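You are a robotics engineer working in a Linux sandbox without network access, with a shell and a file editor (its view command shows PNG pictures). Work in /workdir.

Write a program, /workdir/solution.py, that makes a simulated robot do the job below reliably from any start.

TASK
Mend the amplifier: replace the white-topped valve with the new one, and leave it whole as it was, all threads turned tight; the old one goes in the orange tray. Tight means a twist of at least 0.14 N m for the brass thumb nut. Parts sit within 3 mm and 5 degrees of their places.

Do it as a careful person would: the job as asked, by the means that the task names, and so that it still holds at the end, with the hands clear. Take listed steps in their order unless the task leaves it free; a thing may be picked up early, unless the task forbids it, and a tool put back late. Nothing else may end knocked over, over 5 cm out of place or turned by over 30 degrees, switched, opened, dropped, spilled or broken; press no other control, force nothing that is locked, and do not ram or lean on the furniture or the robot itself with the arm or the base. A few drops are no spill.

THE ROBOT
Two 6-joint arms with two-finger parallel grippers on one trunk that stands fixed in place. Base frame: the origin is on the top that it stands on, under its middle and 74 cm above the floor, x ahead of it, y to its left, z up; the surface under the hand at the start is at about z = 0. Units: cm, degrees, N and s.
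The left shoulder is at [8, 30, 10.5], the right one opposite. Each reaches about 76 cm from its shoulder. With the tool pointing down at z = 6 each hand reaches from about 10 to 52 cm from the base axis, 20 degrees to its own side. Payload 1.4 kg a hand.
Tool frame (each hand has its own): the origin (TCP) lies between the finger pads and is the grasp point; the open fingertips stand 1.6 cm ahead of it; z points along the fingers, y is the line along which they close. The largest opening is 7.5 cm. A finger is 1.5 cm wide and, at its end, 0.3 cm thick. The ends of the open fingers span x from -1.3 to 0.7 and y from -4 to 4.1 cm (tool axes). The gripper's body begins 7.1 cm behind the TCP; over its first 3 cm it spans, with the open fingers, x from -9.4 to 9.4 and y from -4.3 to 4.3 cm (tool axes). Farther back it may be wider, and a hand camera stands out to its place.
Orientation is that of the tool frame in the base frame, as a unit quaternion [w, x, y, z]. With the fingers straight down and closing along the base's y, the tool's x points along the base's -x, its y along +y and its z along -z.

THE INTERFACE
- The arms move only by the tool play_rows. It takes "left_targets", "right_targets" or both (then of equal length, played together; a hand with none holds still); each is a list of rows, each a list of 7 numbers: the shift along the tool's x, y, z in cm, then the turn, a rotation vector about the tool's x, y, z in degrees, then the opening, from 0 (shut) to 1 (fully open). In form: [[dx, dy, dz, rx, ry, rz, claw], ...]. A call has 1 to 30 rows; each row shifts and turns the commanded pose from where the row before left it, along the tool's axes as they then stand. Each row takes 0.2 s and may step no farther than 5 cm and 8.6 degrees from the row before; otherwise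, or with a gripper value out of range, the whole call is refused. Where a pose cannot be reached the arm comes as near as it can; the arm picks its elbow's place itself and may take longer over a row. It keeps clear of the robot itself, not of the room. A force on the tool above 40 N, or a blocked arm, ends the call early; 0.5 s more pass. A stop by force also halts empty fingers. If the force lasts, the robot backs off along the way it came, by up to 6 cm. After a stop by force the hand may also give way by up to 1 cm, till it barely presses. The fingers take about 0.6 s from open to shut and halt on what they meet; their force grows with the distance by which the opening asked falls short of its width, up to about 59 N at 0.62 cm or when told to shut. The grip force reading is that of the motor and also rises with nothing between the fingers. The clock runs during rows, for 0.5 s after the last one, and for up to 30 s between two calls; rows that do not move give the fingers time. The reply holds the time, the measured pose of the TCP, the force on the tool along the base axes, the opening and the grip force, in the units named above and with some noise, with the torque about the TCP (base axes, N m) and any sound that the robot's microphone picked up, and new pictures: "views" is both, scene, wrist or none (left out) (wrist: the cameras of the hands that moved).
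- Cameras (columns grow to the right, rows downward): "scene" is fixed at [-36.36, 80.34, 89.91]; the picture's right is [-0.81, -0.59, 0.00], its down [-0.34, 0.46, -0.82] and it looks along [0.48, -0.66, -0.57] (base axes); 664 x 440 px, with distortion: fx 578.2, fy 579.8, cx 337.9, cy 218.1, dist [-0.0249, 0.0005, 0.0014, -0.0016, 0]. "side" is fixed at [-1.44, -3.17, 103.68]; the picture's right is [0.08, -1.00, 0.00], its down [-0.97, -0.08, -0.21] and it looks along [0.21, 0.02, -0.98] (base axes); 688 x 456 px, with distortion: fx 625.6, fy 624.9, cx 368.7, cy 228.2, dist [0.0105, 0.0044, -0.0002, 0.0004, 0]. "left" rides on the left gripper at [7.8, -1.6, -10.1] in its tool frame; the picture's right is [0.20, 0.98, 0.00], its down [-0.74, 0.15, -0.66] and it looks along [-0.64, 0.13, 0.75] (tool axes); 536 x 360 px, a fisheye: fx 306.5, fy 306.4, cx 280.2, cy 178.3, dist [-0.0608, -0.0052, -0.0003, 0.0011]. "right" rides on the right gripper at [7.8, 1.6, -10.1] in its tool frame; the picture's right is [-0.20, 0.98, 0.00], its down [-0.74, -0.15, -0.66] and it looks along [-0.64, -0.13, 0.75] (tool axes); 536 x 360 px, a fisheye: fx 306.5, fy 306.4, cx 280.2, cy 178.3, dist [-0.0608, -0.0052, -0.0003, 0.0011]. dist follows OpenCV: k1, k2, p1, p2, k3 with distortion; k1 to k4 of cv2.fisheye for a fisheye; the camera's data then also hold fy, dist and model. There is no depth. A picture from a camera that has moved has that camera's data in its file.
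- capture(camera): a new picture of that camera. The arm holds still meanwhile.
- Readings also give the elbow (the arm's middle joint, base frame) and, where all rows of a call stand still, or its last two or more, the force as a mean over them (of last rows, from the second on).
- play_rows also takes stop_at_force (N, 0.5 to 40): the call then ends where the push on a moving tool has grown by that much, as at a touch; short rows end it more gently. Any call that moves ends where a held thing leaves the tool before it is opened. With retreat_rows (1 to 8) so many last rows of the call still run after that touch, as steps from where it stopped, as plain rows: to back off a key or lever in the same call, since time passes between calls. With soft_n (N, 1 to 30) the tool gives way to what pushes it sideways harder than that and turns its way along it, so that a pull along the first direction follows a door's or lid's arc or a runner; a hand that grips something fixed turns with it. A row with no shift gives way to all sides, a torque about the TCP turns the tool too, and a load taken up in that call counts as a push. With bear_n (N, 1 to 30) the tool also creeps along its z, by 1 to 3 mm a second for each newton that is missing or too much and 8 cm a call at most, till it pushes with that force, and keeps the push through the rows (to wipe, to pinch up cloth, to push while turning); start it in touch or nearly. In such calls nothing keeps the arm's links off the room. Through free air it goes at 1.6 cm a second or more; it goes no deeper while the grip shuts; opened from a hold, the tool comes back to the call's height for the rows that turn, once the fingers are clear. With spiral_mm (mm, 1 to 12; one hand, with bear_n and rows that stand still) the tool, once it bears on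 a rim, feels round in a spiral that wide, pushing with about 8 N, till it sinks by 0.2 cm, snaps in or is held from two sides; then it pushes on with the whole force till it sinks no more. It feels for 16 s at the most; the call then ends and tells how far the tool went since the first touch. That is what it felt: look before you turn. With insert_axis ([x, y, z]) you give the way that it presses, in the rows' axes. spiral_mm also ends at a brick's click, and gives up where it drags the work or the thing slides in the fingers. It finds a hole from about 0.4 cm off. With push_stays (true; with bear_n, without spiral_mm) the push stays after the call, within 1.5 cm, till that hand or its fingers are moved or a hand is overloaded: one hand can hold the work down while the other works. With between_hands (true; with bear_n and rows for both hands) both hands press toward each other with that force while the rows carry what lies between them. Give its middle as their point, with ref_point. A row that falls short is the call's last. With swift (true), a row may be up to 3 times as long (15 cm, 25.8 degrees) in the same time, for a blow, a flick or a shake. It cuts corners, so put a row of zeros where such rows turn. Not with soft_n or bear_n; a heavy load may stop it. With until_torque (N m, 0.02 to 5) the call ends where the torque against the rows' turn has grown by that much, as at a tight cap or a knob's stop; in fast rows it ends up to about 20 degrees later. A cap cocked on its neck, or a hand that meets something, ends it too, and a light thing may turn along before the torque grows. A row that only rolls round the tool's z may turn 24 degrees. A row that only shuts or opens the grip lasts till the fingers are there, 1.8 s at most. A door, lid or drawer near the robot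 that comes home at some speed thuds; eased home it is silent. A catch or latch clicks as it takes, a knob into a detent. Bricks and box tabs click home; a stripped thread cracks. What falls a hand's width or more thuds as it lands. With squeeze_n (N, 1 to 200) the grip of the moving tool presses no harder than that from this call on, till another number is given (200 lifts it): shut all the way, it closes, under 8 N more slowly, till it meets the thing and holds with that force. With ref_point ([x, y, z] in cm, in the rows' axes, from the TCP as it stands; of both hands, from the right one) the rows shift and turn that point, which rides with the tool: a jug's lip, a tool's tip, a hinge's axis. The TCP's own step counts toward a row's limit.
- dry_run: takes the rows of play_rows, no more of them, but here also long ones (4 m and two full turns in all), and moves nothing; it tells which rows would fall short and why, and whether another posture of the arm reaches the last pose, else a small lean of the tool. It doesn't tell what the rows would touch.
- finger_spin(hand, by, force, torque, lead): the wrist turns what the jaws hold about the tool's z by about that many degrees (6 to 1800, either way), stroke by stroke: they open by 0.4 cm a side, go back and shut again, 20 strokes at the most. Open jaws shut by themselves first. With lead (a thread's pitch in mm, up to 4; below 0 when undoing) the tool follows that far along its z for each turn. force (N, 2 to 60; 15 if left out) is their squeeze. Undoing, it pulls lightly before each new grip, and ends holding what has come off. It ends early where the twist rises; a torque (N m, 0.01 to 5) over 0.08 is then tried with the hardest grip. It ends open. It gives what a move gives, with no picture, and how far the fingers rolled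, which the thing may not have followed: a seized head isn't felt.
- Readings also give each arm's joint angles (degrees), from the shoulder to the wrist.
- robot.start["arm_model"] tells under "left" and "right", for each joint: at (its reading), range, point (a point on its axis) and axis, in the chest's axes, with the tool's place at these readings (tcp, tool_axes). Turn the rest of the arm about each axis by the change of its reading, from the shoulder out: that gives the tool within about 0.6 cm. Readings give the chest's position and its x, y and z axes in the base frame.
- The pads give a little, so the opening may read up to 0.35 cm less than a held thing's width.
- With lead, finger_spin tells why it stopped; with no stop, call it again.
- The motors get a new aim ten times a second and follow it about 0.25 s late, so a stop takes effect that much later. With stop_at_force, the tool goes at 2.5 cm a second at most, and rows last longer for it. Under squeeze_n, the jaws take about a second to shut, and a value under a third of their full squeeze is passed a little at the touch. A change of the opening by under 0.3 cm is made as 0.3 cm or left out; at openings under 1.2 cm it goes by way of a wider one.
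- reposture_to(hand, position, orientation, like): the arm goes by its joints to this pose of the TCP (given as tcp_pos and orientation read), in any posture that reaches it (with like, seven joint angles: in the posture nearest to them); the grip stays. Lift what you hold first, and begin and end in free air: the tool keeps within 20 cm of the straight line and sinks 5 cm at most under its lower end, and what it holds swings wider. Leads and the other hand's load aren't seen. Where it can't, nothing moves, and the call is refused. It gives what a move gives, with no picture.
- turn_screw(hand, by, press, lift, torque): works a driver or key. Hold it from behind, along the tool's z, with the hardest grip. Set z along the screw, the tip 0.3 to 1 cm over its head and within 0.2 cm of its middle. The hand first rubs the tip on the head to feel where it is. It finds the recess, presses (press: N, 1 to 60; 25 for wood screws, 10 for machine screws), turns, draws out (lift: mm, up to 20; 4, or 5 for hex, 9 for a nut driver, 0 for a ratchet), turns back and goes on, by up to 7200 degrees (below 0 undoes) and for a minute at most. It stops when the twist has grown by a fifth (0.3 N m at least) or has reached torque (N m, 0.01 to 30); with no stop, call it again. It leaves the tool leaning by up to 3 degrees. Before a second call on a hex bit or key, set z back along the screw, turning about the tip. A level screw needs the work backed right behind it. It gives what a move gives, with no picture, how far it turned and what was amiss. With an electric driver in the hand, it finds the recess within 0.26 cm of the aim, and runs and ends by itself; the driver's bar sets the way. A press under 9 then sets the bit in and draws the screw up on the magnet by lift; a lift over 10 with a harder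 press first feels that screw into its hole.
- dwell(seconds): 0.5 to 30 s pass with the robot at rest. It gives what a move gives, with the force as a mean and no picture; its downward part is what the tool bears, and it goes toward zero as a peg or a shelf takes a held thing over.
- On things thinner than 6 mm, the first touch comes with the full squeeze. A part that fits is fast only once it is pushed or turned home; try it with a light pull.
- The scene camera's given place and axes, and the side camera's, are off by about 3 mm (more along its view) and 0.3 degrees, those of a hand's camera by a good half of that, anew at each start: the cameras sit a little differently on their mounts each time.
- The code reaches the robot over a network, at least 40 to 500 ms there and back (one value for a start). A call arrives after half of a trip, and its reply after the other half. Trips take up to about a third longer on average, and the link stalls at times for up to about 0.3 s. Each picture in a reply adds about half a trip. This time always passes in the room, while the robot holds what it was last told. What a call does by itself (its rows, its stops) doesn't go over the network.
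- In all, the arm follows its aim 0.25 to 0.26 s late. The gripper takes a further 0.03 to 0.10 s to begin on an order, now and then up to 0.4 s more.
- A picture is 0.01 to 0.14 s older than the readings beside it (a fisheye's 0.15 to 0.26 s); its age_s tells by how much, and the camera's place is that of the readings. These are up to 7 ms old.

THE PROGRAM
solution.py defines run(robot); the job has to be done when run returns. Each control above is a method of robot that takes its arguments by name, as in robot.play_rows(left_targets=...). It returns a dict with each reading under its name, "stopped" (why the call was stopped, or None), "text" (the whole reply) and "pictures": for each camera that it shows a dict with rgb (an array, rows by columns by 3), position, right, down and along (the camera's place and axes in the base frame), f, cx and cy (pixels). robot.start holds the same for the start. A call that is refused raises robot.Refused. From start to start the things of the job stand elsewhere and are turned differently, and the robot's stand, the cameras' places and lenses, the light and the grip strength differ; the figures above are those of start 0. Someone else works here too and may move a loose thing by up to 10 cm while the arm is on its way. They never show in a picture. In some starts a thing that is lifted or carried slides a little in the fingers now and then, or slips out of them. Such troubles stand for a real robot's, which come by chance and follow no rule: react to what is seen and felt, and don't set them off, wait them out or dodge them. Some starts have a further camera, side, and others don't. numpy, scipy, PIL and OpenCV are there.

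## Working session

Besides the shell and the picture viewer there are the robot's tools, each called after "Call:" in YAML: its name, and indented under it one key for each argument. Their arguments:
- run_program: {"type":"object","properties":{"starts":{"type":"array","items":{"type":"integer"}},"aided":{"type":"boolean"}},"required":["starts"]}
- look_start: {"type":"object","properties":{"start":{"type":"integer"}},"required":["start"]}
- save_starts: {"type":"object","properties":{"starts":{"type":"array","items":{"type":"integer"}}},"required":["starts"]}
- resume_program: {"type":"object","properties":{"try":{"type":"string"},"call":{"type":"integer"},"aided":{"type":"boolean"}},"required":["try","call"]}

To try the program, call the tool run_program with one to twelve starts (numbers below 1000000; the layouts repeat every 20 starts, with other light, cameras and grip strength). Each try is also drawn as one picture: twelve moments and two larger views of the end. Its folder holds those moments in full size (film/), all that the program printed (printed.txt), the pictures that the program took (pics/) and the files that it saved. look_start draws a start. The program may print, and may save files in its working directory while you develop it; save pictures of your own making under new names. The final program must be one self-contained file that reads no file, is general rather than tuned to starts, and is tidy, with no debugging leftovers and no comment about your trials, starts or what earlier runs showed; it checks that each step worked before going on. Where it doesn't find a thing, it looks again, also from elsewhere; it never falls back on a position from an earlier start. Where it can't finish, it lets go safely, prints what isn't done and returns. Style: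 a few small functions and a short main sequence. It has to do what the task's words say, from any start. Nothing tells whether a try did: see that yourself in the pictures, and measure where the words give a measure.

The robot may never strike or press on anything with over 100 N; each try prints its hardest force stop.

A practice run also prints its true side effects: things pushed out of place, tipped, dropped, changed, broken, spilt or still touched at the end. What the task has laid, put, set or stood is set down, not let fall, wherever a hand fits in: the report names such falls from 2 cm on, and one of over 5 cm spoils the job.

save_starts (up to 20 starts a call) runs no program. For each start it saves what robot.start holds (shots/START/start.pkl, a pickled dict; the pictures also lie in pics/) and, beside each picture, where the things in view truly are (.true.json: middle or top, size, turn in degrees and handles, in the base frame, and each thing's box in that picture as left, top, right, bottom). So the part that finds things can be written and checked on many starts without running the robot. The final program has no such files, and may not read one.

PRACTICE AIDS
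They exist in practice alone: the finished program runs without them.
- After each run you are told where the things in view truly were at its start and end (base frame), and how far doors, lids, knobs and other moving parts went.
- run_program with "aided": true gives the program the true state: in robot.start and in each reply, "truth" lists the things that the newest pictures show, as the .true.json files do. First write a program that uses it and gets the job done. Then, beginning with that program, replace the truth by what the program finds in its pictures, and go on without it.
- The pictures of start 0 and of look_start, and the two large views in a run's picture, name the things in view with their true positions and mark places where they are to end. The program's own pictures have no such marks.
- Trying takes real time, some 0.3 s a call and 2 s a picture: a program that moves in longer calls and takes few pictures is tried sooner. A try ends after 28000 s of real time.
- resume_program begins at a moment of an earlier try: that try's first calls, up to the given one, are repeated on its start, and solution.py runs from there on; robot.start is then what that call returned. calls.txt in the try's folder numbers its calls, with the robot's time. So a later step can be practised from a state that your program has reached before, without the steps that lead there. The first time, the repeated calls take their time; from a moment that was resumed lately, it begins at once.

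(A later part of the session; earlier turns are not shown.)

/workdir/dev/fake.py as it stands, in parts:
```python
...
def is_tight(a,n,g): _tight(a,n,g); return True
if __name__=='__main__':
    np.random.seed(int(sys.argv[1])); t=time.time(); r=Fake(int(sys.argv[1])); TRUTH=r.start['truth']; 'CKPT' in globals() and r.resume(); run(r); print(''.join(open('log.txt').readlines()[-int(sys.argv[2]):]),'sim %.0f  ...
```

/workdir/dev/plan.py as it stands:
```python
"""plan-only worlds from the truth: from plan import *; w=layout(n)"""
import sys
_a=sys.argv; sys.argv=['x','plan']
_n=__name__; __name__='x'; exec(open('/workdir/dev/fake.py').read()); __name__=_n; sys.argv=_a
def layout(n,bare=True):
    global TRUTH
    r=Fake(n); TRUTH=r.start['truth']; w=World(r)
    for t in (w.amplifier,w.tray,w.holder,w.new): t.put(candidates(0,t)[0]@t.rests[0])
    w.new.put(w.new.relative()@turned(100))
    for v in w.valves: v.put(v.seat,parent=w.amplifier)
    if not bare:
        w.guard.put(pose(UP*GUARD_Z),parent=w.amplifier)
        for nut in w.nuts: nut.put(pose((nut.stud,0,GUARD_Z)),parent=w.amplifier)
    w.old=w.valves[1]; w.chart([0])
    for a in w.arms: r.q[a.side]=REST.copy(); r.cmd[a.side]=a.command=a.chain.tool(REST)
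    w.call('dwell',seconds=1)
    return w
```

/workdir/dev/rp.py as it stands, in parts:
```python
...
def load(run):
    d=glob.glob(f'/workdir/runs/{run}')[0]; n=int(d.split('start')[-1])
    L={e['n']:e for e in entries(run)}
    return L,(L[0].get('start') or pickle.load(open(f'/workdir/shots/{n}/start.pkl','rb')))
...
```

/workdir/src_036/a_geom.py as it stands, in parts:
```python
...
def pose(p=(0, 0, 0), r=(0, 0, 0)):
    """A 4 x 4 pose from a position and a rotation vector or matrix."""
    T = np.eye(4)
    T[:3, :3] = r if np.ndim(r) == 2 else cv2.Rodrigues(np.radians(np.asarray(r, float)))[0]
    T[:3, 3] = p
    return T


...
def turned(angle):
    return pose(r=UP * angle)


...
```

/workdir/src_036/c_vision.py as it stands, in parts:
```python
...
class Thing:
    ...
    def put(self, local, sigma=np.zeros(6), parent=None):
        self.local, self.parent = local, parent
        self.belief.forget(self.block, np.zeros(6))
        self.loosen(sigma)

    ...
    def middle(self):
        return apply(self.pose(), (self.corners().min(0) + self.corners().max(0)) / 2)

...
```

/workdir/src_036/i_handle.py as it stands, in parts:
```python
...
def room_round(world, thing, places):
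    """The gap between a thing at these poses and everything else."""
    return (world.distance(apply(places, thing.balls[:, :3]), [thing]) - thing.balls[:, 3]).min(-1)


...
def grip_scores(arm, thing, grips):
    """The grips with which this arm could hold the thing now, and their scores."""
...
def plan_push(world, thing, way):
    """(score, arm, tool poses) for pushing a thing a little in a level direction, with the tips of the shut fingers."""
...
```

```bash
cd /workdir; cat src/e_arm.py src/d_kin.py; cat dev/mkfault.py; python3 - <<'E'
import json,glob
for n in range(20):
    f=glob.glob(f'/workdir/shots/{n}/**/*scene*.true.json',recursive=True)
    if not f: print(n,'none'); continue
    t=json.load(open(f[0]))
    t=t if isinstance(t,list) else t.get('things',t)
    print(n,[(x.get('centre') or x.get('middle'),x.get('yaw')) for x in t if x['name']=='valve amplifier'])
E
```

```text
OPEN = 7.5
FRICTION = np.array([0.3, 0.45, 0.5, 0.45, 0.5, 0.3])
STIFFNESS = np.array([1.45, 1.45, 1.45, 0.155, 0.155, 0.14])
PLAY = np.full(6, 0.15)
REST = np.array([15.0, -20.0, 75.0, 75.0, 90.0, 0.0])
MAST = np.array([(0, 0, 2, 5.4), (0, 0, 7.5, 4.8)] + [(0.5 - 0.36 * h, 0, 7.3 + h, 3.2) for h in range(4, 50, 3)])
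PLINTH = np.array([(4, y, -5, 7.5) for y in range(-24, 25, 4)])


def tool_pose(reading, side):
    return pose(reading[side + "_tcp_pos"], Rotation.from_quat(np.roll(reading[side + "_orientation"], -1)).as_matrix())


def camera_pose(picture):
    axes = np.transpose([picture["right"], picture["down"], picture["along"]])
    return pose(picture["position"], Rotation.from_matrix(axes).as_matrix())


def gaps(a, a_radii, b, b_radii):
    """The least gap between two sets of balls."""
    squares = np.sum(a * a, -1)[..., None] + np.sum(b * b, -1)[..., None, :] - 2 * a @ np.swapaxes(b, -1, -2)
    return (np.sqrt(np.abs(squares)) - a_radii[:, None] - b_radii).min((-1, -2))


class Arm:
    """An arm with its hand and camera. Poses are true ones; joint angles are as the motors read them."""

    def __init__(self, world, side):
        start, belief = world.robot.start, world.belief
        self.world, self.side, self.chain = world, side, Chain(start, side)
        self.offset, self.play = belief.add(np.array([1.2, 1.2, 1.2, 2, 2, 2])), belief.add(PLAY)
        self.foot, self.camera, self.hand = (Thing(name, [], belief) for name in ("foot", side, "hand"))
        self.foot.put(pose(self.chain.points[0]), [0.7, 0.7, 0.5, 0.4, 0.4, 0.1])
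        self.camera.put(inv(tool_pose(start, side)) @ camera_pose(start["pictures"][side]), np.full(6, 0.18), self)
        self.hand.put(np.eye(4), parent=self)
        self.command, self.bias, self.opening = tool_pose(start, side), np.zeros(6), OPEN
        self.aim = self.joints = self.chain.solve(self.command)
        self.held, self.adrift = None, False
        self.update()

    def read(self, name):
        return np.asarray(self.world.reading[f"{self.side}_{name}"], float)

    def update(self):
        """Take in a new reading; what was known of the joints' play fades as they move."""
        before, self.joints = self.joints, self.chain.solve(tool_pose(self.world.reading, self.side))
        self.world.belief.forget(self.play, PLAY, 0.95 * np.exp(-np.abs(self.joints - before).max() / 40))
        self.world.belief.loosen(self.offset, 0.004 * np.sqrt(np.abs(self.joints - before)))
        self.hand.solids = hand_solids(round(float(self.read("gripper_width")), 1))

    def check_hold(self):
        if self.held and self.read("gripper_width") < self.held.width - 0.8:
            thing, self.held, self.adrift = self.held, None, True
            thing.move_to(None, FLAT)
            raise Failed(f"the {thing.name} slipped out of the fingers")

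    def blocks(self):
        return [*self.offset, *self.play, *self.foot.block]

    def pose(self, x=None):
        return self.tool(x=x)

    def tool(self, q=None, x=None):
        x = self.world.belief.mean if x is None else x
        q = self.joints if q is None else q
        return self.foot.pose(x) @ inv(self.foot.local) @ self.chain.tool(q + x[self.offset] + x[self.play])

    def solve(self, T):
        x = self.world.belief.mean
        return self.chain.solve(self.foot.local @ inv(self.foot.pose()) @ T) - x[self.offset] - x[self.play]

    def bulk(self, width=None):
        return hand_balls(self.read("gripper_width") if width is None else width, self.camera.local[1, 3])

    def limbs(self, q=None):
        return np.column_stack(self.chain.balls(self.joints if q is None else q))

    def filled(self, q=None):
        """Balls that fill this arm and its hand; the fingers come first."""
        return np.vstack([np.c_[apply(self.tool(q), self.bulk()[:, :3]), self.bulk()[:, 3] + 0.6], self.limbs(q)])

    def clearance(self, q, balls, ignore, other, table=1):
        """For each posture the least gap from the hand (these balls) and the arm to the room and the robot."""
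        hand, radii = apply(self.tool(q), balls[:, :3]), balls[:, 3]
        limbs, sizes = self.chain.balls(q)
        moving, fixed = (np.concatenate([hand, limbs[:, 9:]], 1), np.r_[radii, sizes[9:]]), np.vstack([MAST, PLINTH, other])
        return np.minimum.reduce([(self.world.distance(moving[0], ignore) - moving[1]).min(1),
                                  (self.world.distance(limbs[:, 2:13], ignore, clutter=False) - sizes[2:13] - 1).min(1),
                                  (moving[0][..., 2] - moving[1]).min(1) * table,
                                  gaps(hand, radii, limbs[:, :7], sizes[:7]), gaps(*moving, fixed[:, :3], fixed[:, 3])])

    def margin(self, T, width=None, ignore=(), other=None):
        """For tool poses: the clearance, negative out of reach. The other arm is at rest, or else fills the given balls."""
        other = self.world.other(self).filled(REST) if other is None else other
        q = self.solve(np.reshape(T, (-1, 4, 4)))
        margin = np.minimum(self.chain.room(q) - 1.5, 30) / 2
        reached = np.flatnonzero(margin > 0)
        for some in (reached[k:k + 1000] for k in range(0, len(reached), 1000)):
            margin[some] = np.minimum(margin[some] + 0.2, self.clearance(q[some], self.bulk(width), ignore, other, table=4))
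        return margin.reshape(np.shape(T)[:-2])

    def route(self, goal, wanted):
        """Postures that lead to the goal, keeping the wanted clearance away from the ends (RRT-connect)."""
        start, rng = self.joints, self.world.rng
        ends, balls, load = np.array([start, goal]), self.bulk(max(self.opening, self.read("gripper_width"))), self.held
        if load:
            balls = np.vstack([balls, np.c_[apply(load.relative(), load.balls[:, :3]), load.balls[:, 3]]])
        clearance = functools.partial(self.clearance, balls=balls, ignore=[load], other=self.world.other(self).filled())
        slack = clearance(ends) - 0.1

        def free(a, b):
            q = np.linspace(a, b, int(np.abs(b - a).max() / 1.5) + 2)
            needed = np.minimum(wanted, (slack + 0.03 * wanted * np.abs(q[:, None] - ends).max(-1)).min(1))
            return all((clearance(q[k::4]) >= needed[k::4]).all() for k in range(min(4, len(q))))

        def upwards(path):
            new = self.solve(raised(self.tool(path[-1]), 2.5))
            rises = len(path) < 6 and self.chain.room(new) > 0 and norm(new - path[-1]) < 25 and free(path[-1], new)
            return [path] + (upwards(path + [new]) if rises else [])

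        trees = [upwards([start]), upwards([goal])]
        for k in range(1200):
            tree, other = trees[k % 2], trees[1 - k % 2]
            path = tree[rng.integers(len(tree))]
            if k:
                step = rng.normal(size=6) * [12, 8, 8, 10, 12, 20] + (REST - path[-1]) * [0, 0.4, 0.6, 0.3, 0.3, 0]
                new = np.clip(path[-1] + step * rng.uniform(0.1, 1.3), self.chain.low + 2, self.chain.high - 2)
                if abs(new[4] - 90) > 70 or not free(path[-1], new):
                    continue
                path = path + [new]
                tree.append(path)
            back = min(other, key=lambda p: norm(p[-1] - path[-1]) * rng.uniform(1, 1.5))
            if free(path[-1], back[-1]):
                path = (path + back[::-1])[::1 - 2 * (k % 2)]
                short = [0]
                while short[-1] < len(path) - 1:
                    i = short[-1]
                    short.append(next(j for j in range(len(path) - 1, i, -1) if j == i + 1 or free(path[i], path[j])))
                return [path[i] for i in short]
        return None

    def run_rows(self, postures, **options):
        """Send postures as rows, ahead of each joint by its friction. Returns False if the robot ended them early."""
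        self.regain_command()
        last, commands = self.joints, []
        ahead = self.chain.solve(self.command) - self.bias - last
        for q in postures:
            ahead = np.clip(ahead + 4 * (q - last), -FRICTION, FRICTION)
            commands.append(q + self.bias + ahead)
            self.aim = last = q
        poses = self.chain.tool(np.clip(commands, self.chain.low, self.chain.high))
        poses = np.vstack([between(a, b, 4.9, 25 if "swift" in options else 8.55) for a, b in zip([self.command, *poses], poses)])
        for first in range(0, len(poses), 30):
            part = poses[first:first + 30]
            steps = inv(np.array([self.command, *part[:-1]])) @ part
            rows = np.c_[steps[:, :3, 3], rotvec(steps), np.full(len(steps), self.opening / OPEN)]
            reply = self.world.call("play_rows", **{self.side + "_targets": rows.tolist()}, **options)
            self.command = part[-1]
            if reply["stopped"] or "out of reach" in reply["text"]:
                self.aim, self.adrift = self.joints, True
                return False
        return True

    def regain_command(self):
        """After a stop the robot's commanded pose is unknown: set it to the measured one."""
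        if self.adrift:
            self.command = tool_pose(self.world.reading, self.side)
            with contextlib.suppress(self.world.robot.Refused):
                self.world.call("reposture_to", hand=self.side, position=self.read("tcp_pos").tolist(),
                                orientation=self.read("orientation").tolist(), like=self.read("joint angles").tolist())
                self.adrift = False

    def travel(self, goal):
        """Go to a posture on a way that is clear of everything."""
        if np.abs(goal - self.joints).max() < 1:
            return
        path = self.route(goal, 2.0) or self.route(goal, 0.8) or self.route(goal, 0.4)
        if path is None:
            raise Failed(f"no free way for the {self.side} arm")
        dense = np.vstack([np.linspace(a, b, 60) for a, b in zip(path, path[1:])])
        steps = inv(self.tool(dense[:-1])) @ self.tool(dense[1:])
        cost = np.r_[0, np.cumsum(np.maximum(norm(steps[:, :3, 3]) / 2.5, norm(rotvec(steps)) / 8) + 1e-6)]
        n = int(cost[-1]) + 3
        pace = np.cumsum(np.minimum(np.minimum(np.arange(n) + 1, n - np.arange(n)) / 3, 1))
        rows = np.transpose([np.interp(pace / pace[-1] * cost[-1], cost, joint) for joint in dense.T])
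        if not self.run_rows([*rows, goal]):
            raise Failed(f"the {self.side} arm was stopped on its way")

    def retreat(self):
        """Draw the hand out of a tight spot by the freest short way, then go to rest."""
        if np.abs(self.joints - REST).max() > 2:
            T, self.adrift = self.tool(), True
            ways = np.array([between(T, pose(way * 2.5) @ T @ pose(r=(0, -tilt, 0)), 0.51, 9)
                             for way in (UP, -T[:3, 2], T[:3, 0], -T[:3, 0]) for tilt in (0, 10, 20)])
            margins = np.minimum(self.margin(ways, ignore=[self.held], other=self.world.other(self).filled()), 2)
            self.run_rows(self.solve(ways[np.argmax(margins.sum(1) - 0.2 * np.arange(len(ways)))]))
            self.travel(REST)

    def slide(self, T, step=0.6, **options):
        """Move the tool straight to a pose."""
        postures = self.solve(between(self.tool(), T, step, 4))
        if self.chain.room(postures).min() < -2:
            raise Failed(f"the {self.side} arm does not reach")
        return self.run_rows(postures, **options)

    def settle(self, T, point=(0, 0, 1), within=0.08, tries=6):
        """Bring a point of the tool exactly to where it lies at a nearby pose, learning the joints' sag."""
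        for _ in range(tries):
            if not self.slide(T):
                raise Failed(f"the {self.side} arm was stopped")
            miss = apply(self.tool(), point) - apply(T, point)
            if norm(miss * [1, 1, 0.6]) < within:
                break
            self.bias = np.clip(self.bias + 0.5 * (self.aim - self.joints), -1.2, 1.2)
        if norm(miss) > 0.7:
            self.bias *= 0
            raise Failed(f"the {self.side} arm is held up")

    def levers(self, q, point):
        """How far (m) a point of the tool moves along the base axes for a radian of each joint."""
        q = q[..., None, :]
        return ((self.tool(q + np.eye(6) * 0.01) - self.tool(q)) @ [*point, 1])[..., :3] / np.radians(1)

    def side_force(self, T):
        """For tool poses: the sideways force that the soft joints add to each newton of a pull straight up."""
        levers = self.levers(np.nan_to_num(self.solve(T)), PAD)
        force = np.linalg.pinv(np.swapaxes(levers, -1, -2) / STIFFNESS @ levers)[..., 2]
        return norm(force[..., :2]) / force[..., 2]

    def press(self, T, point, force):
        """Aim at a pose and bear upwards with this force (N) at a point of the tool, allowing for the soft joints."""
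        q = self.solve(T)
        return self.run_rows(np.linspace(self.aim, q + force * self.levers(q, point)[:, 2] / STIFFNESS, 4)[1:])

    def jaws(self, opening, squeeze=200):
        self.opening = opening
        if self.world.call("play_rows", **{self.side + "_targets": [[0] * 6 + [opening / OPEN]]}, squeeze_n=squeeze)["stopped"]:
            self.adrift = True
        return float(self.read("gripper_width"))


# ---------------------------------------------------------------- the arms

JOINTS = [0, 1, 3, 4, 5, 6]


class Chain:
    """Kinematics of an arm; all methods take many postures or poses at once."""

    def __init__(self, start, side):
        model = start["arm_model"][side]
        chest = pose(start["chest position"], np.transpose(start["chest axes"]))
        self.at = np.array(model["at"])[JOINTS]
        self.low, self.high = np.array(model["range"])[JOINTS].T
        self.points = apply(chest, np.array(model["point"])[JOINTS])
        self.axes = unit(np.array(model["axis"])[JOINTS] @ chest[:3, :3].T)
        self.home = chest @ pose(model["tcp"], Rotation.from_matrix(np.transpose(model["tool_axes"])).as_matrix())
        self.twists = np.zeros((6, 4, 4))
        self.twists[:, :3, :3] = np.cross(np.eye(3), self.axes[:, None])
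        self.twists[:, :3, 3] = np.cross(self.points, self.axes)
        self.wrist = self.points[5] + self.axes[5] * ((self.points[4] - self.points[5]) @ self.axes[5])

    def turn(self, joint, angle):
        a, twist = np.radians(angle)[..., None, None], self.twists[joint]
        return np.eye(4) + np.sin(a) * twist + (1 - np.cos(a)) * (twist @ twist)

    def links(self, q):
        """The displacement of each link from the posture of the model."""
        turns = self.turn(slice(None), q - self.at)
        return list(itertools.accumulate(np.moveaxis(turns, -3, 0), np.matmul))

    def tool(self, q):
        return self.links(q)[5] @ self.home

    def solve(self, T):
        """Joint angles for tool poses, whatever the joints' ranges; nan where the arm is too short."""
        p, (swing, pitch, _, _, yaw, roll) = self.points, self.axes
        G = T @ inv(self.home)
        d0 = angle_about(swing, self.wrist - p[0], (G @ [*self.wrist, 1])[..., :3] - p[0])
        G = self.turn(0, -d0) @ G
        pointing, rest = G[..., :3, :3] @ roll, angle_about(yaw, pitch, roll)
        d4 = np.sign(rest) * np.degrees(np.arccos(np.clip(pointing @ pitch, -1, 1))) - rest
        total = angle_about(pitch, self.turn(4, d4)[..., :3, :3] @ roll, pointing)
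        hand = self.turn(3, total) @ self.turn(4, d4)
        d5 = angle_about(roll, yaw, (inv(hand) @ G)[..., :3, :3] @ yaw)
        reach = (G @ inv(hand @ self.turn(5, d5)) @ [*p[3], 1])[..., :3] - p[1]
        upper, fore = p[2] - p[1], p[3] - p[2]
        cosine = (norm(reach) ** 2 - upper @ upper - fore @ fore) / (2 * norm(upper) * norm(fore))
        d2 = np.degrees(np.arccos(np.where(np.abs(cosine) < 1, cosine, np.nan))) - angle_about(pitch, upper, fore)
        d1 = angle_about(pitch, upper + self.turn(2, d2)[..., :3, :3] @ fore, reach)
        return self.at + np.stack([d0, d1, d2, total - d1 - d2, d4, d5], -1)

    def room(self, q):
        """Degrees left to the nearest end of a joint."""
        return np.nan_to_num(np.minimum(q - self.low, self.high - q).min(-1), nan=-99)

    def balls(self, q):
        """Balls that fill the arm from its foot to its wrist; the first seven are the foot and the upper arm."""
        p, links = self.points, self.links(q)
        across = unit(np.cross(p[3] - p[2], self.axes[1]))
        spots = [(0, p[0] - UP * 2, 5.5)] + [(1, p[1] + (p[2] - p[1]) * t, 5 - t * (t < 1)) for t in np.linspace(0, 1, 6)]
        spots += [(2, p[2] + (p[3] - p[2]) * t + across * 6 * (1 - t), 4) for t in np.linspace(0, 1, 6)]
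        spots += [(3, self.wrist + unit(p[4] - self.wrist) * 6, 4)]
        centres = np.stack([(links[k] @ [*point, 1])[..., :3] for k, point, _ in spots], -2)
        return centres, np.array([radius for _, _, radius in spots])


"""mkfault.py START:name:count:(dx,dy,dz|flip|wall|tight) ... -> x_fault.py"""
import sys,pickle,numpy as np
F=[]
for a in sys.argv[1:]:
    n,name,count,d=a.split(':'); s=pickle.load(open(f'/workdir/shots/{n}/start.pkl','rb'))
    F.append((list(map(float,s['pictures']['scene']['position']))+list(map(float,s['left_tcp_pos'])),name,int(count),d if d.isalpha() else eval(d)))
open('x_fault.py','w').write(f'FAULTS={F!r}\n'+open('fault_body.py').read())
s=open('../src/i_handle.py').read(); s=s[s.index('def park('):s.index('def line_up')]
s=s.replace('def park(','def park_inverted(').replace('else up - abs','else -up - abs').replace('may_turn=False','may_turn=thing is world.guard').replace('thing.rests[k % 2 * rng.integers(len(thing.rests))]','thing.rests[rng.integers(1,len(thing.rests)) if k%2 else 1]')
open('x_fault.py','a').write(s)
s=open('../src/i_handle.py').read()
a=s[s.index('def plan_handover('):s.index('def clamp')]; b=s[s.index('def hand_over('):s.index('def nudge')]
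open('x_fault.py','a').write(a.replace('raised(grips[b[j]], 4.5)','raised(grips[b[j]], -4.5*np.sign(grips[b[j]][2,2]))')+b.replace('* 4.5','* -4.5*np.sign(grip[2,2])'))
0 [([23.2, -0.9, 8.0], -94.0)]
1 [([22.0, 4.4, 8.0], -64.0)]
2 [([17.2, -5.6, 8.0], -83.0)]
3 [([16.2, 5.1, 8.0], -80.0)]
4 [([17.7, -6.2, 8.0], -83.0)]
5 [([26.0, -6.0, 8.0], -84.0)]
6 [([17.9, 3.6, 8.0], -85.0)]
7 [([26.0, -4.0, 8.0], -102.0)]
8 [([15.3, -2.4, 8.0], -85.0)]
9 [([17.6, 6.2, 8.0], -76.0)]
10 [([16.5, 2.9, 8.0], -95.0)]
11 [([26.6, 5.9, 8.0], -142.0)]
12 [([22.6, 8.1, 8.0], -67.0)]
13 [([31.5, -3.6, 8.0], -79.0)]
14 [([22.8, 5.2, 8.0], -95.0)]
15 [([19.6, 1.4, 8.0], -76.0)]
16 [([27.7, -0.4, 8.0], -89.0)]
17 [([27.7, -1.1, 8.0], -96.0)]
18 [([26.6, 0.5, 8.0], -63.0)]
19 [([22.3, -7.5, 8.0], -129.0)]
```

View /workdir/runs/037_start166/film.png

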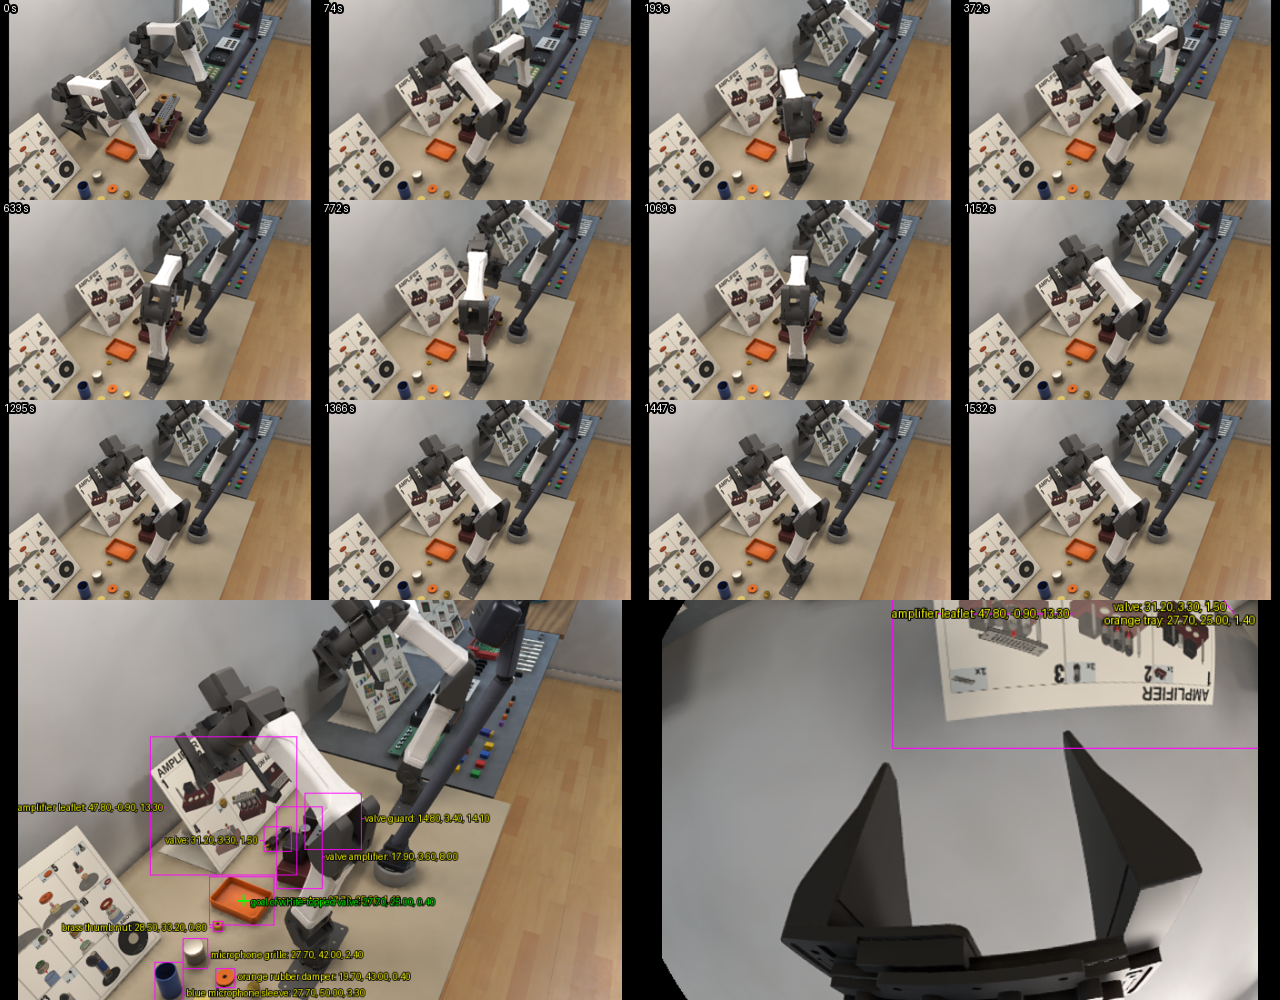

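```bash
cd /workdir/dev; nproc; cat > fm.py <<'E'
"""feasibility map for a fallen nut"""
import sys,time
from plan import *
import multiprocessing as mp
def one(args):
    n,shift,yaw=args
    w=layout(n,bare=False)
    c=w.amplifier.middle(); 
    w.amplifier.put(pose([shift,0,0])@pose(c)@turned(yaw)@pose(-c)@w.amplifier.pose())
    nut=w.nuts[1]; out=[f'layout {n} shift {shift} yaw {yaw}']
    ys=np.arange(20,-21,-2.0)
    for x in np.arange(31,5,-1.5):
        row=''
        for y in ys:
            nut.put(pose((x,y,0)))
            if room_round(w,nut,nut.pose())<0 or np.hypot(x,y)<6.4: row+='# '; continue
            ok=any(np.isfinite(grip_scores(a,nut,nut.grips[::3])[1]).any() for a in w.arms)
            if ok: row+='. '; continue
            p=[plan_push(w,nut,turned(a)[:3,0])[0] for a in (90,270)]
            row+='p ' if np.isfinite(p).any() else 'X '
        out.append('%5.1f '%x+row)
    return '\n'.join(out)
if __name__=='__main__':
    with mp.Pool(4) as p:
        for s in p.imap(one,[(6,0,0),(6,4,0),(0,0,0),(8,0,0)]): print(s,flush=True)
E
time OMP_NUM_THREADS=1 timeout 560 python3 fm.py 2>&1 | tail -90
```

```text
2
multiprocessing.pool.RemoteTraceback: 
"""
Traceback (most recent call last):
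  File "/workdir/dev/fm.py", line 7, in one
    w=layout(n,bare=False)
  File "/workdir/dev/plan.py", line 13, in layout
    for nut in w.nuts: nut.put(pose((nut.stud,0,GUARD_Z)),parent=w.amplifier)
                                     ^^^^^^^^
AttributeError: 'Thing' object has no attribute 'stud'
"""

The above exception was the direct cause of the following exception:

Traceback (most recent call last):
  File "/workdir/dev/fm.py", line 25, in <module>
    for s in p.imap(one,[(6,0,0),(6,4,0),(0,0,0),(8,0,0)]): print(s,flush=True)
             ~~~~~~^^^^^^^^^^^^^^^^^^^^^^^^^^^^^^^^^^^^^^^
AttributeError: 'Thing' object has no attribute 'stud'
real	0m1.191s
user	0m1.521s
sys	0m0.131s
```

```bash
cd /workdir/dev; sed -i 's/nut.put(pose((nut.stud,0,GUARD_Z)),parent=w.amplifier)/nut.put(nut.seat,parent=w.amplifier)/' plan.py; sed -i 's/mp.Pool(4)/mp.Pool(2)/' fm.py; head -30 fake.py; time OMP_NUM_THREADS=1 timeout 560 python3 fm.py 2>&1 | tail -90
```

```text
"""fake.py start: runs solution.py on a kinematic stand-in (no vision, no physics)"""
import sys,os,json,glob,pickle,time
D='/tmp/fake/'+sys.argv[1]; os.makedirs(D,exist_ok=True); os.chdir(D)
exec(compile(open('/workdir/solution.py').read(),'/workdir/solution.py','exec'))
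def all_truth(n):
    out={}
    for m in (n,(n+20)%40):
        for f in glob.glob(f'/workdir/shots/{m}/pics/*.true.json'):
            j=json.load(open(f))
            for t in (j if isinstance(j,list) else j.get('things',[])):
                if 'centre' in t: out[t['name'],tuple(t['centre'])]=t
    return list(out.values())
class Fake:
    class Refused(Exception): pass
    def __init__(s,n):
        s.start=pickle.load(open(f'/workdir/shots/{n}/start.pkl','rb')); s.start['truth']=all_truth(n); s.t=0
        s.cmd={h:tool_pose(s.start,h) for h in ('left','right')}; s.ch={h:Chain(s.start,h) for h in s.cmd}; s.q={h:s.ch[h].solve(s.cmd[h]) for h in s.cmd}; s.w={h:7.5 for h in s.cmd}; s.thick={h:0 for h in s.cmd}
    def resume(s):
        import base64,zlib
        st=pickle.loads(zlib.decompress(base64.b64decode(CKPT)))['state']; s.start.update(st['reading'])
        for h,a in zip(s.cmd,st['arms']): s.cmd[h]=a['command']; s.q[h]=s.ch[h].solve(tool_pose(s.start,h)); s.w[h]=s.start[h+'_gripper_width']
    def reply(s):
        r=dict(time=round(s.t,1),stopped=None,text='',pictures={})
        for h in s.cmd:
            T=s.ch[h].tool(s.q[h]); r[h+'_tcp_pos']=T[:3,3].tolist(); r[h+'_orientation']=np.roll(Rotation.from_matrix(T[:3,:3]).as_quat(),1).tolist(); r[h+'_gripper_width']=s.w[h]
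        return r
    def play_rows(s,**k):
        for h in s.cmd:
            rows=k.get(h+'_targets',[]); assert len(rows)<=30
            for r in rows:
layout 6 shift 0 yaw 0
 31.0 # . . . . . # # # # # # . . . . . . # # . 
 29.5 # . . . . . # # # # # . . . . . . # # # # 
 28.0 # . . . . . . . p . p . . . . . . # # # # 
 26.5 # . . . . . . . . . p p # # # . . # # # # 
 25.0 # . . # # # # # # # # # # # # . p # # # # 
 23.5 # . # # # # # # # # # # # # # . . # # # # 
 22.0 # . # # # # # # # # # # # # # . . . . . . 
 20.5 . . # # # # # # # # # # # # # . . . . . . 
 19.0 . . # # # # # # # # # # # # # . . . . . . 
 17.5 . . # # # # # # # # # # # # # . . . . . . 
 16.0 . . # # # # # # # # # # # # # . . . . . . 
 14.5 . p p # # # # # # # # # # # # . . . . . . 
 13.0 . p p # # # # # # # # # # # # p . . . . . 
 11.5 . . X # # # # # # # # # # # # . . . . . . 
 10.0 # p p # # # # # # # X X # # # . . . . . # 
  8.5 # X X X X X X X X X X X X X X X X X X X # 
  7.0 # X X X X X X X X X X X X X X X X X X X # 
  5.5 # X X X X X X X # # # # # X X X X X X X # 
layout 6 shift 4 yaw 0
 31.0 # . . . . p # # # # # # p p . . . . # # . 
 29.5 # . . p p p # # # # # # # # # . . # # # # 
 28.0 # . # # # # # # # # # # # # # . . # # # # 
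 26.5 # . # # # # # # # # # # # # # . p # # # # 
 25.0 # . # # # # # # # # # # # # # . p # # # # 
 23.5 # . # # # # # # # # # # # # # . p # # # # 
 22.0 # . # # # # # # # # # # # # # . . . . . . 
 20.5 . . # # # # # # # # # # # # # . . . . . . 
 19.0 . . p # # # # # # # # # # # # . . . . . . 
 17.5 . . p # # # # # # # # # # # # . . . . . . 
 16.0 . . p # # # # # # # # # # # # . . . . . . 
 14.5 . . p # # # # # # # # # # # p . . . . . . 
 13.0 . . . # . . . p p p p p # # # . . . . . . 
 11.5 . . . . . . . . . . . . . . . . . . . . . 
 10.0 # . . . . . . p p p p p p p . . . . . . # 
  8.5 # X X X X X X X X X X X X X X X X X X X # 
  7.0 # X X X X X X X X X X X X X X X X X X X # 
  5.5 # X X X X X X X # # # # # X X X X X X X # 
real	9m20.017s
user	0m0.277s
sys	0m0.024s
```

```bash
cd /workdir; md5sum solution.py final_036.py runs/038_start182/solution.py runs/037_start160/solution.py; python3 dev/lint.py; grep -n -i -E "truth|open\(|pickle|imwrite|imread|DEV|TODO|time\.sleep|\bP\(" solution.py; echo ---; grep -n "#" solution.py; echo ---; sed -n '/the thumb nuts$/,/- the job$/p' solution.py | head -140; for d in runs/037_start1* runs/038_start1*; do echo "$d: $(grep -c slipped $d/printed.txt) slips; $(tail -1 $d/printed.txt | cut -c1-40)"; done
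```

```text
fec6a5bab8563a0d6d196b2e89abb697  solution.py
fec6a5bab8563a0d6d196b2e89abb697  final_036.py
fec6a5bab8563a0d6d196b2e89abb697  runs/038_start182/solution.py
fec6a5bab8563a0d6d196b2e89abb697  runs/037_start160/solution.py
unused globals set()
Failed unused methods []
Solid unused methods []
Belief unused methods []
Thing unused methods []
View unused methods []
Outline unused methods []
Chain unused methods []
Arm unused methods []
World unused methods []
unread attrs set()
unused local steep {'goals'}
long route 38
unused local liking {'grips'}
unused local liking {'grips'}
lines 1984 longest 130 False []
---
24:# ---------------------------------------------------------------- geometry
85:# ---------------------------------------------------------------- models of the things
154:# The amplifier's frame lies on the table under the middle socket: x along the row of valves, y to the back.
155:# The guard's frame lies on its top, a nut's on its underside, a valve's at its pin tips with x to its mark.
237:# ---------------------------------------------------------------- seeing
501:# ---------------------------------------------------------------- the arms
808:# ---------------------------------------------------------------- colours on the table
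926:# ---------------------------------------------------------------- the room
1119:# ---------------------------------------------------------------- finding things
1371:# ---------------------------------------------------------------- handling things
1698:# ---------------------------------------------------------------- the thumb nuts
1815:# ---------------------------------------------------------------- the job
1817:MISHAPS = Failed, ValueError, IndexError  # a search among no choices at all raises one of the last two
---
# ---------------------------------------------------------------- the thumb nuts

PITCH, THREAD = 0.1, 0.6
TIGHT, IDLE_TWIST = 0.17, 0.09
STROKE_STEP = 8
UPRIGHT_GRIPS = grips_at(NUT_GRIP, AROUND, (9, 13, 17, 21, 26))


def stroke_grips(arm, nut):
    """The longest reachable row of grips round a nut, counterclockwise, in the nut's frame."""
    grips = np.array([grips_at(NUT_GRIP, range(0, 360, STROKE_STEP), [tilt]) for tilt in range(0, 19, 3)])
    fine = arm.margin(nut.pose() @ grips, nut.width + GAP, [nut, arm.world.guard]) > 0.2
    runs = [(k, run) for k, row in enumerate(fine) for run, in ndimage.find_objects(ndimage.label(np.tile(row, 2))[0])]
    k, run = max(runs, key=lambda r: r[1].stop - r[1].start - r[0], default=(0, slice(0)))
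    return np.vstack([grips[k], grips[k]])[run]


def come_to_nut(world, nut):
    """Put the open fingers of the arm that can turn a nut farthest round it. Returns the arm and its grip."""
    if max(len(stroke_grips(arm, nut)) for arm in world.arms) < 12:
        size_up(world, nut.middle())
    arm = max(world.arms, key=lambda arm: len(stroke_grips(arm, nut)) - norm(arm.chain.points[0] - nut.middle()) / 3)
    apart = norm(UPRIGHT_GRIPS[:, None, :2, 1] - stroke_grips(arm, nut)[:, :2, 1]).min(1, initial=2)
    scores = rate(arm, nut, laid(nut, nut.pose(), GUARD_Z + THREAD) @ UPRIGHT_GRIPS) - 20 * apart
    if scores.max() < -20:
        raise Failed("no hand can turn the thumb nut")
    grip = UPRIGHT_GRIPS[best(scores + steep(None, UPRIGHT_GRIPS))]
    world.other(arm).travel(REST)
    reach(arm, nut, grip, UP * nut.lift)
    return arm, grip


def swing_to(arm, nut, grips, k):
    """Turn the open fingers round the nut to one of the grips, and measure how high the nut stands."""
    here = np.argmin(norm(rotvec(inv(arm.tool()) @ nut.pose() @ grips)))
    arm.jaws(nut.width + GAP)
    arm.run_rows(arm.solve(raised(nut.pose(), 0.1) @ grips[[*range(here, k, 2 if k > here else -2), k]]), swift=True)
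    nut.loosen([0.01, 0.01, 0.1, 0, 0, 0])
    arm.world.confirm(arm, nut)
    arm.settle(nut.pose() @ grips[k], within=0.17)
    return nut.relative()[2, 3] - GUARD_Z


def stroke(arm, nut, grips, way, squeeze):
    """Turn the nut through the grips, following its thread up (way = 1) or down (way = -1)."""
    clamp(arm, nut, squeeze)
    rise = way * PITCH * STROKE_STEP / 360
    arm.run_rows([arm.solve(raised(nut.pose(), rise * k) @ grips[k]) for k in range(1, len(grips))])


def return_to(arm, nut, grips, grip):
    swing_to(arm, nut, grips, np.argmin(norm(rotvec(inv(grip) @ grips))))
    arm.settle(nut.pose() @ grip, within=0.13)


def comes_off(arm, nut):
    """Try to lift the nut off its stud; if it comes, the arm holds it."""
    place, start = nut.relative(), arm.tool()
    take(arm, nut)
    arm.slide(raised(start, 1.3), 0.3)
    if arm.tool()[2, 3] > start[2, 3] + 0.5:
        return True
    arm.slide(start)
    let_go(arm)
    nut.put(place, FLAT * 0.02, arm.world.amplifier)
    return False


def unscrew(world, nut):
    """Undo a nut stroke by stroke and lift it off its stud."""
    arm, grip = come_to_nut(world, nut)
    nut.tight, heights = False, []
    for _ in range(70):
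        grips = stroke_grips(arm, nut)
        heights.append(swing_to(arm, nut, grips, 0))
        stroke(arm, nut, grips, 1, 40 if heights[-1] < 0.2 else nut.squeeze)
        if min(heights[-3:]) > THREAD - 0.13 or len(heights) % 8 == 0 and heights[-1] < heights[-6] + 0.1:
            return_to(arm, nut, grips, grip)
            if comes_off(arm, nut):
                arm.slide(raised(arm.tool(), 0.6))
                return world.confirm(arm, nut)
    raise Failed("the thumb nut does not come off")


def twist(arm, nut):
    """The torque (N m) with which a nut resists being screwed on, beyond the friction of the wrist."""
    moment = arm.read("moment") + np.cross(arm.tool()[:3, 3] - nut.middle(), arm.read("force")) / 100
    return moment[2] - IDLE_TWIST


def is_tight(arm, nut, grip):
    """Turn the nut on in small steps with a hard grip, until it proves to be loose or tight."""
    clamp(arm, nut, 45)
    twists = []
    for angle in range(3, 43, 3):
        arm.run_rows([arm.solve(nut.pose() @ turned(-angle) @ grip)])
        twists.append(twist(arm, nut))
        if len(twists) > 3 and not TIGHT / 3 < np.mean(twists[-4:]) < TIGHT:
            break
    arm.run_rows([arm.solve(nut.pose() @ turned(-angle - 5) @ grip)])
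    return np.mean(twists[-4:]) >= TIGHT


def tighten(world, nut):
    """Run a nut down with a light grip, then turn it tight."""
    arm, grip = come_to_nut(world, nut)
    for count in range(70):
        grips = stroke_grips(arm, nut)[::-1]
        if swing_to(arm, nut, grips, 0) < 0.17 + count / 400 and is_tight(arm, nut, grips[0]):
            nut.tight = True
            return_to(arm, nut, grips, grip)
            arm.slide(raised(arm.tool(), nut.lift + THREAD))
            return
        stroke(arm, nut, grips, -1, 16)
    raise Failed("the thumb nut does not get tight")


# ---------------------------------------------------------------- the job
runs/037_start148: 0 slips; The new valve is in, the guard is on, bo
runs/037_start160: 0 slips; The new valve is in, the guard is on, bo
runs/037_start161: 1 slips; The new valve is in, the guard is on, bo
runs/037_start162: 1 slips; The new valve is in, the guard is on, bo
runs/037_start163: 1 slips; The new valve is in, the guard is on, bo
runs/037_start164: 0 slips; The new valve is in, the guard is on, bo
runs/037_start165: 0 slips; The new valve is in, the guard is on, bo
runs/037_start166: 1 slips; Stopped: 'take off' does not succeed. No
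runs/037_start167: 0 slips; The new valve is in, the guard is on, bo
runs/037_start168: 0 slips; The new valve is in, the guard is on, bo
runs/037_start169: 0 slips; The new valve is in, the guard is on, bo
runs/037_start170: 0 slips; The new valve is in, the guard is on, bo
runs/038_start171: 0 slips; The new valve is in, the guard is on, bo
runs/038_start172: 0 slips; The new valve is in, the guard is on, bo
runs/038_start173: 1 slips; The new valve is in, the guard is on, bo
runs/038_start174: 0 slips; The new valve is in, the guard is on, bo
runs/038_start175: 0 slips; The new valve is in, the guard is on, bo
runs/038_start176: 0 slips; The new valve is in, the guard is on, bo
runs/038_start177: 0 slips; The new valve is in, the guard is on, bo
runs/038_start178: 0 slips; The new valve is in, the guard is on, bo
runs/038_start179: 0 slips; The new valve is in, the guard is on, bo
runs/038_start180: 0 slips; The new valve is in, the guard is on, bo
runs/038_start181: 1 slips; The new valve is in, the guard is on, bo
runs/038_start182: 0 slips; The new valve is in, the guard is on, bo
```

```bash
cd /workdir; grep -v "# DEV" src/j_nuts.py
```

```text
# ---------------------------------------------------------------- the thumb nuts

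PITCH, THREAD = 0.1, 0.6
TIGHT, IDLE_TWIST = 0.17, 0.09
STROKE_STEP = 8
UPRIGHT_GRIPS = grips_at(NUT_GRIP, AROUND, (9, 13, 17, 21, 26))


def stroke_grips(arm, nut):
    """The longest reachable row of grips round a nut, counterclockwise, in the nut's frame."""
    grips = np.array([grips_at(NUT_GRIP, range(0, 360, STROKE_STEP), [tilt]) for tilt in range(0, 19, 3)])
    fine = arm.margin(nut.pose() @ grips, nut.width + GAP, [nut, arm.world.guard]) > 0.2
    runs = [(k, run) for k, row in enumerate(fine) for run, in ndimage.find_objects(ndimage.label(np.tile(row, 2))[0])]
    k, run = max(runs, key=lambda r: r[1].stop - r[1].start - r[0], default=(0, slice(0)))
    return np.vstack([grips[k], grips[k]])[run]


def come_to_nut(world, nut):
    """Put the open fingers of the arm that can turn a nut farthest round it. Returns the arm and its grip."""
    if max(len(stroke_grips(arm, nut)) for arm in world.arms) < 12:
        size_up(world, nut.middle())
    arm = max(world.arms, key=lambda arm: len(stroke_grips(arm, nut)) - norm(arm.chain.points[0] - nut.middle()) / 3)
    apart = norm(UPRIGHT_GRIPS[:, None, :2, 1] - stroke_grips(arm, nut)[:, :2, 1]).min(1, initial=2)
    scores = rate(arm, nut, laid(nut, nut.pose(), GUARD_Z + THREAD) @ UPRIGHT_GRIPS) - 20 * apart
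    if scores.max() < -20:
        raise Failed("no hand can turn the thumb nut")
    grip = UPRIGHT_GRIPS[best(scores + steep(None, UPRIGHT_GRIPS))]
    world.other(arm).travel(REST)
    reach(arm, nut, grip, UP * nut.lift)
    return arm, grip


def swing_to(arm, nut, grips, k):
    """Turn the open fingers round the nut to one of the grips, and measure how high the nut stands."""
    here = np.argmin(norm(rotvec(inv(arm.tool()) @ nut.pose() @ grips)))
    arm.jaws(nut.width + GAP)
    arm.run_rows(arm.solve(raised(nut.pose(), 0.1) @ grips[[*range(here, k, 2 if k > here else -2), k]]), swift=True)
    nut.loosen([0.01, 0.01, 0.1, 0, 0, 0])
    arm.world.confirm(arm, nut)
    arm.settle(nut.pose() @ grips[k], within=0.17)
    return nut.relative()[2, 3] - GUARD_Z


def stroke(arm, nut, grips, way, squeeze):
    """Turn the nut through the grips, following its thread up (way = 1) or down (way = -1)."""
    clamp(arm, nut, squeeze)
    rise = way * PITCH * STROKE_STEP / 360
    arm.run_rows([arm.solve(raised(nut.pose(), rise * k) @ grips[k]) for k in range(1, len(grips))])


def return_to(arm, nut, grips, grip):
    swing_to(arm, nut, grips, np.argmin(norm(rotvec(inv(grip) @ grips))))
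    arm.settle(nut.pose() @ grip, within=0.13)


def comes_off(arm, nut):
    """Try to lift the nut off its stud; if it comes, the arm holds it."""
    place, start = nut.relative(), arm.tool()
    take(arm, nut)
    arm.slide(raised(start, 1.3), 0.3)
    if arm.tool()[2, 3] > start[2, 3] + 0.5:
        return True
    arm.slide(start)
    let_go(arm)
    nut.put(place, FLAT * 0.02, arm.world.amplifier)
    return False


def unscrew(world, nut):
    """Undo a nut stroke by stroke and lift it off its stud."""
    arm, grip = come_to_nut(world, nut)
    nut.tight, heights = False, []
    for _ in range(70):
        grips = stroke_grips(arm, nut)
        heights.append(swing_to(arm, nut, grips, 0))
        stroke(arm, nut, grips, 1, 40 if heights[-1] < 0.2 else nut.squeeze)
        if min(heights[-3:]) > THREAD - 0.13 or len(heights) % 8 == 0 and heights[-1] < heights[-6] + 0.1:
            return_to(arm, nut, grips, grip)
            if comes_off(arm, nut):
                arm.slide(raised(arm.tool(), 0.6))
                return world.confirm(arm, nut)
    raise Failed("the thumb nut does not come off")


def twist(arm, nut):
    """The torque (N m) with which a nut resists being screwed on, beyond the friction of the wrist."""
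    moment = arm.read("moment") + np.cross(arm.tool()[:3, 3] - nut.middle(), arm.read("force")) / 100
    return moment[2] - IDLE_TWIST


def is_tight(arm, nut, grip):
    """Turn the nut on in small steps with a hard grip, until it proves to be loose or tight."""
    clamp(arm, nut, 45)
    twists = []
    for angle in range(3, 43, 3):
        arm.run_rows([arm.solve(nut.pose() @ turned(-angle) @ grip)])
        twists.append(twist(arm, nut))
        if len(twists) > 3 and not TIGHT / 3 < np.mean(twists[-4:]) < TIGHT:
            break
    arm.run_rows([arm.solve(nut.pose() @ turned(-angle - 5) @ grip)])
    return np.mean(twists[-4:]) >= TIGHT


def tighten(world, nut):
    """Run a nut down with a light grip, then turn it tight."""
    arm, grip = come_to_nut(world, nut)
    for count in range(70):
        grips = stroke_grips(arm, nut)[::-1]
        if swing_to(arm, nut, grips, 0) < 0.17 + count / 400 and is_tight(arm, nut, grips[0]):
            nut.tight = True
            return_to(arm, nut, grips, grip)
            arm.slide(raised(arm.tool(), nut.lift + THREAD))
            return
        stroke(arm, nut, grips, -1, 16)
    raise Failed("the thumb nut does not get tight")
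```

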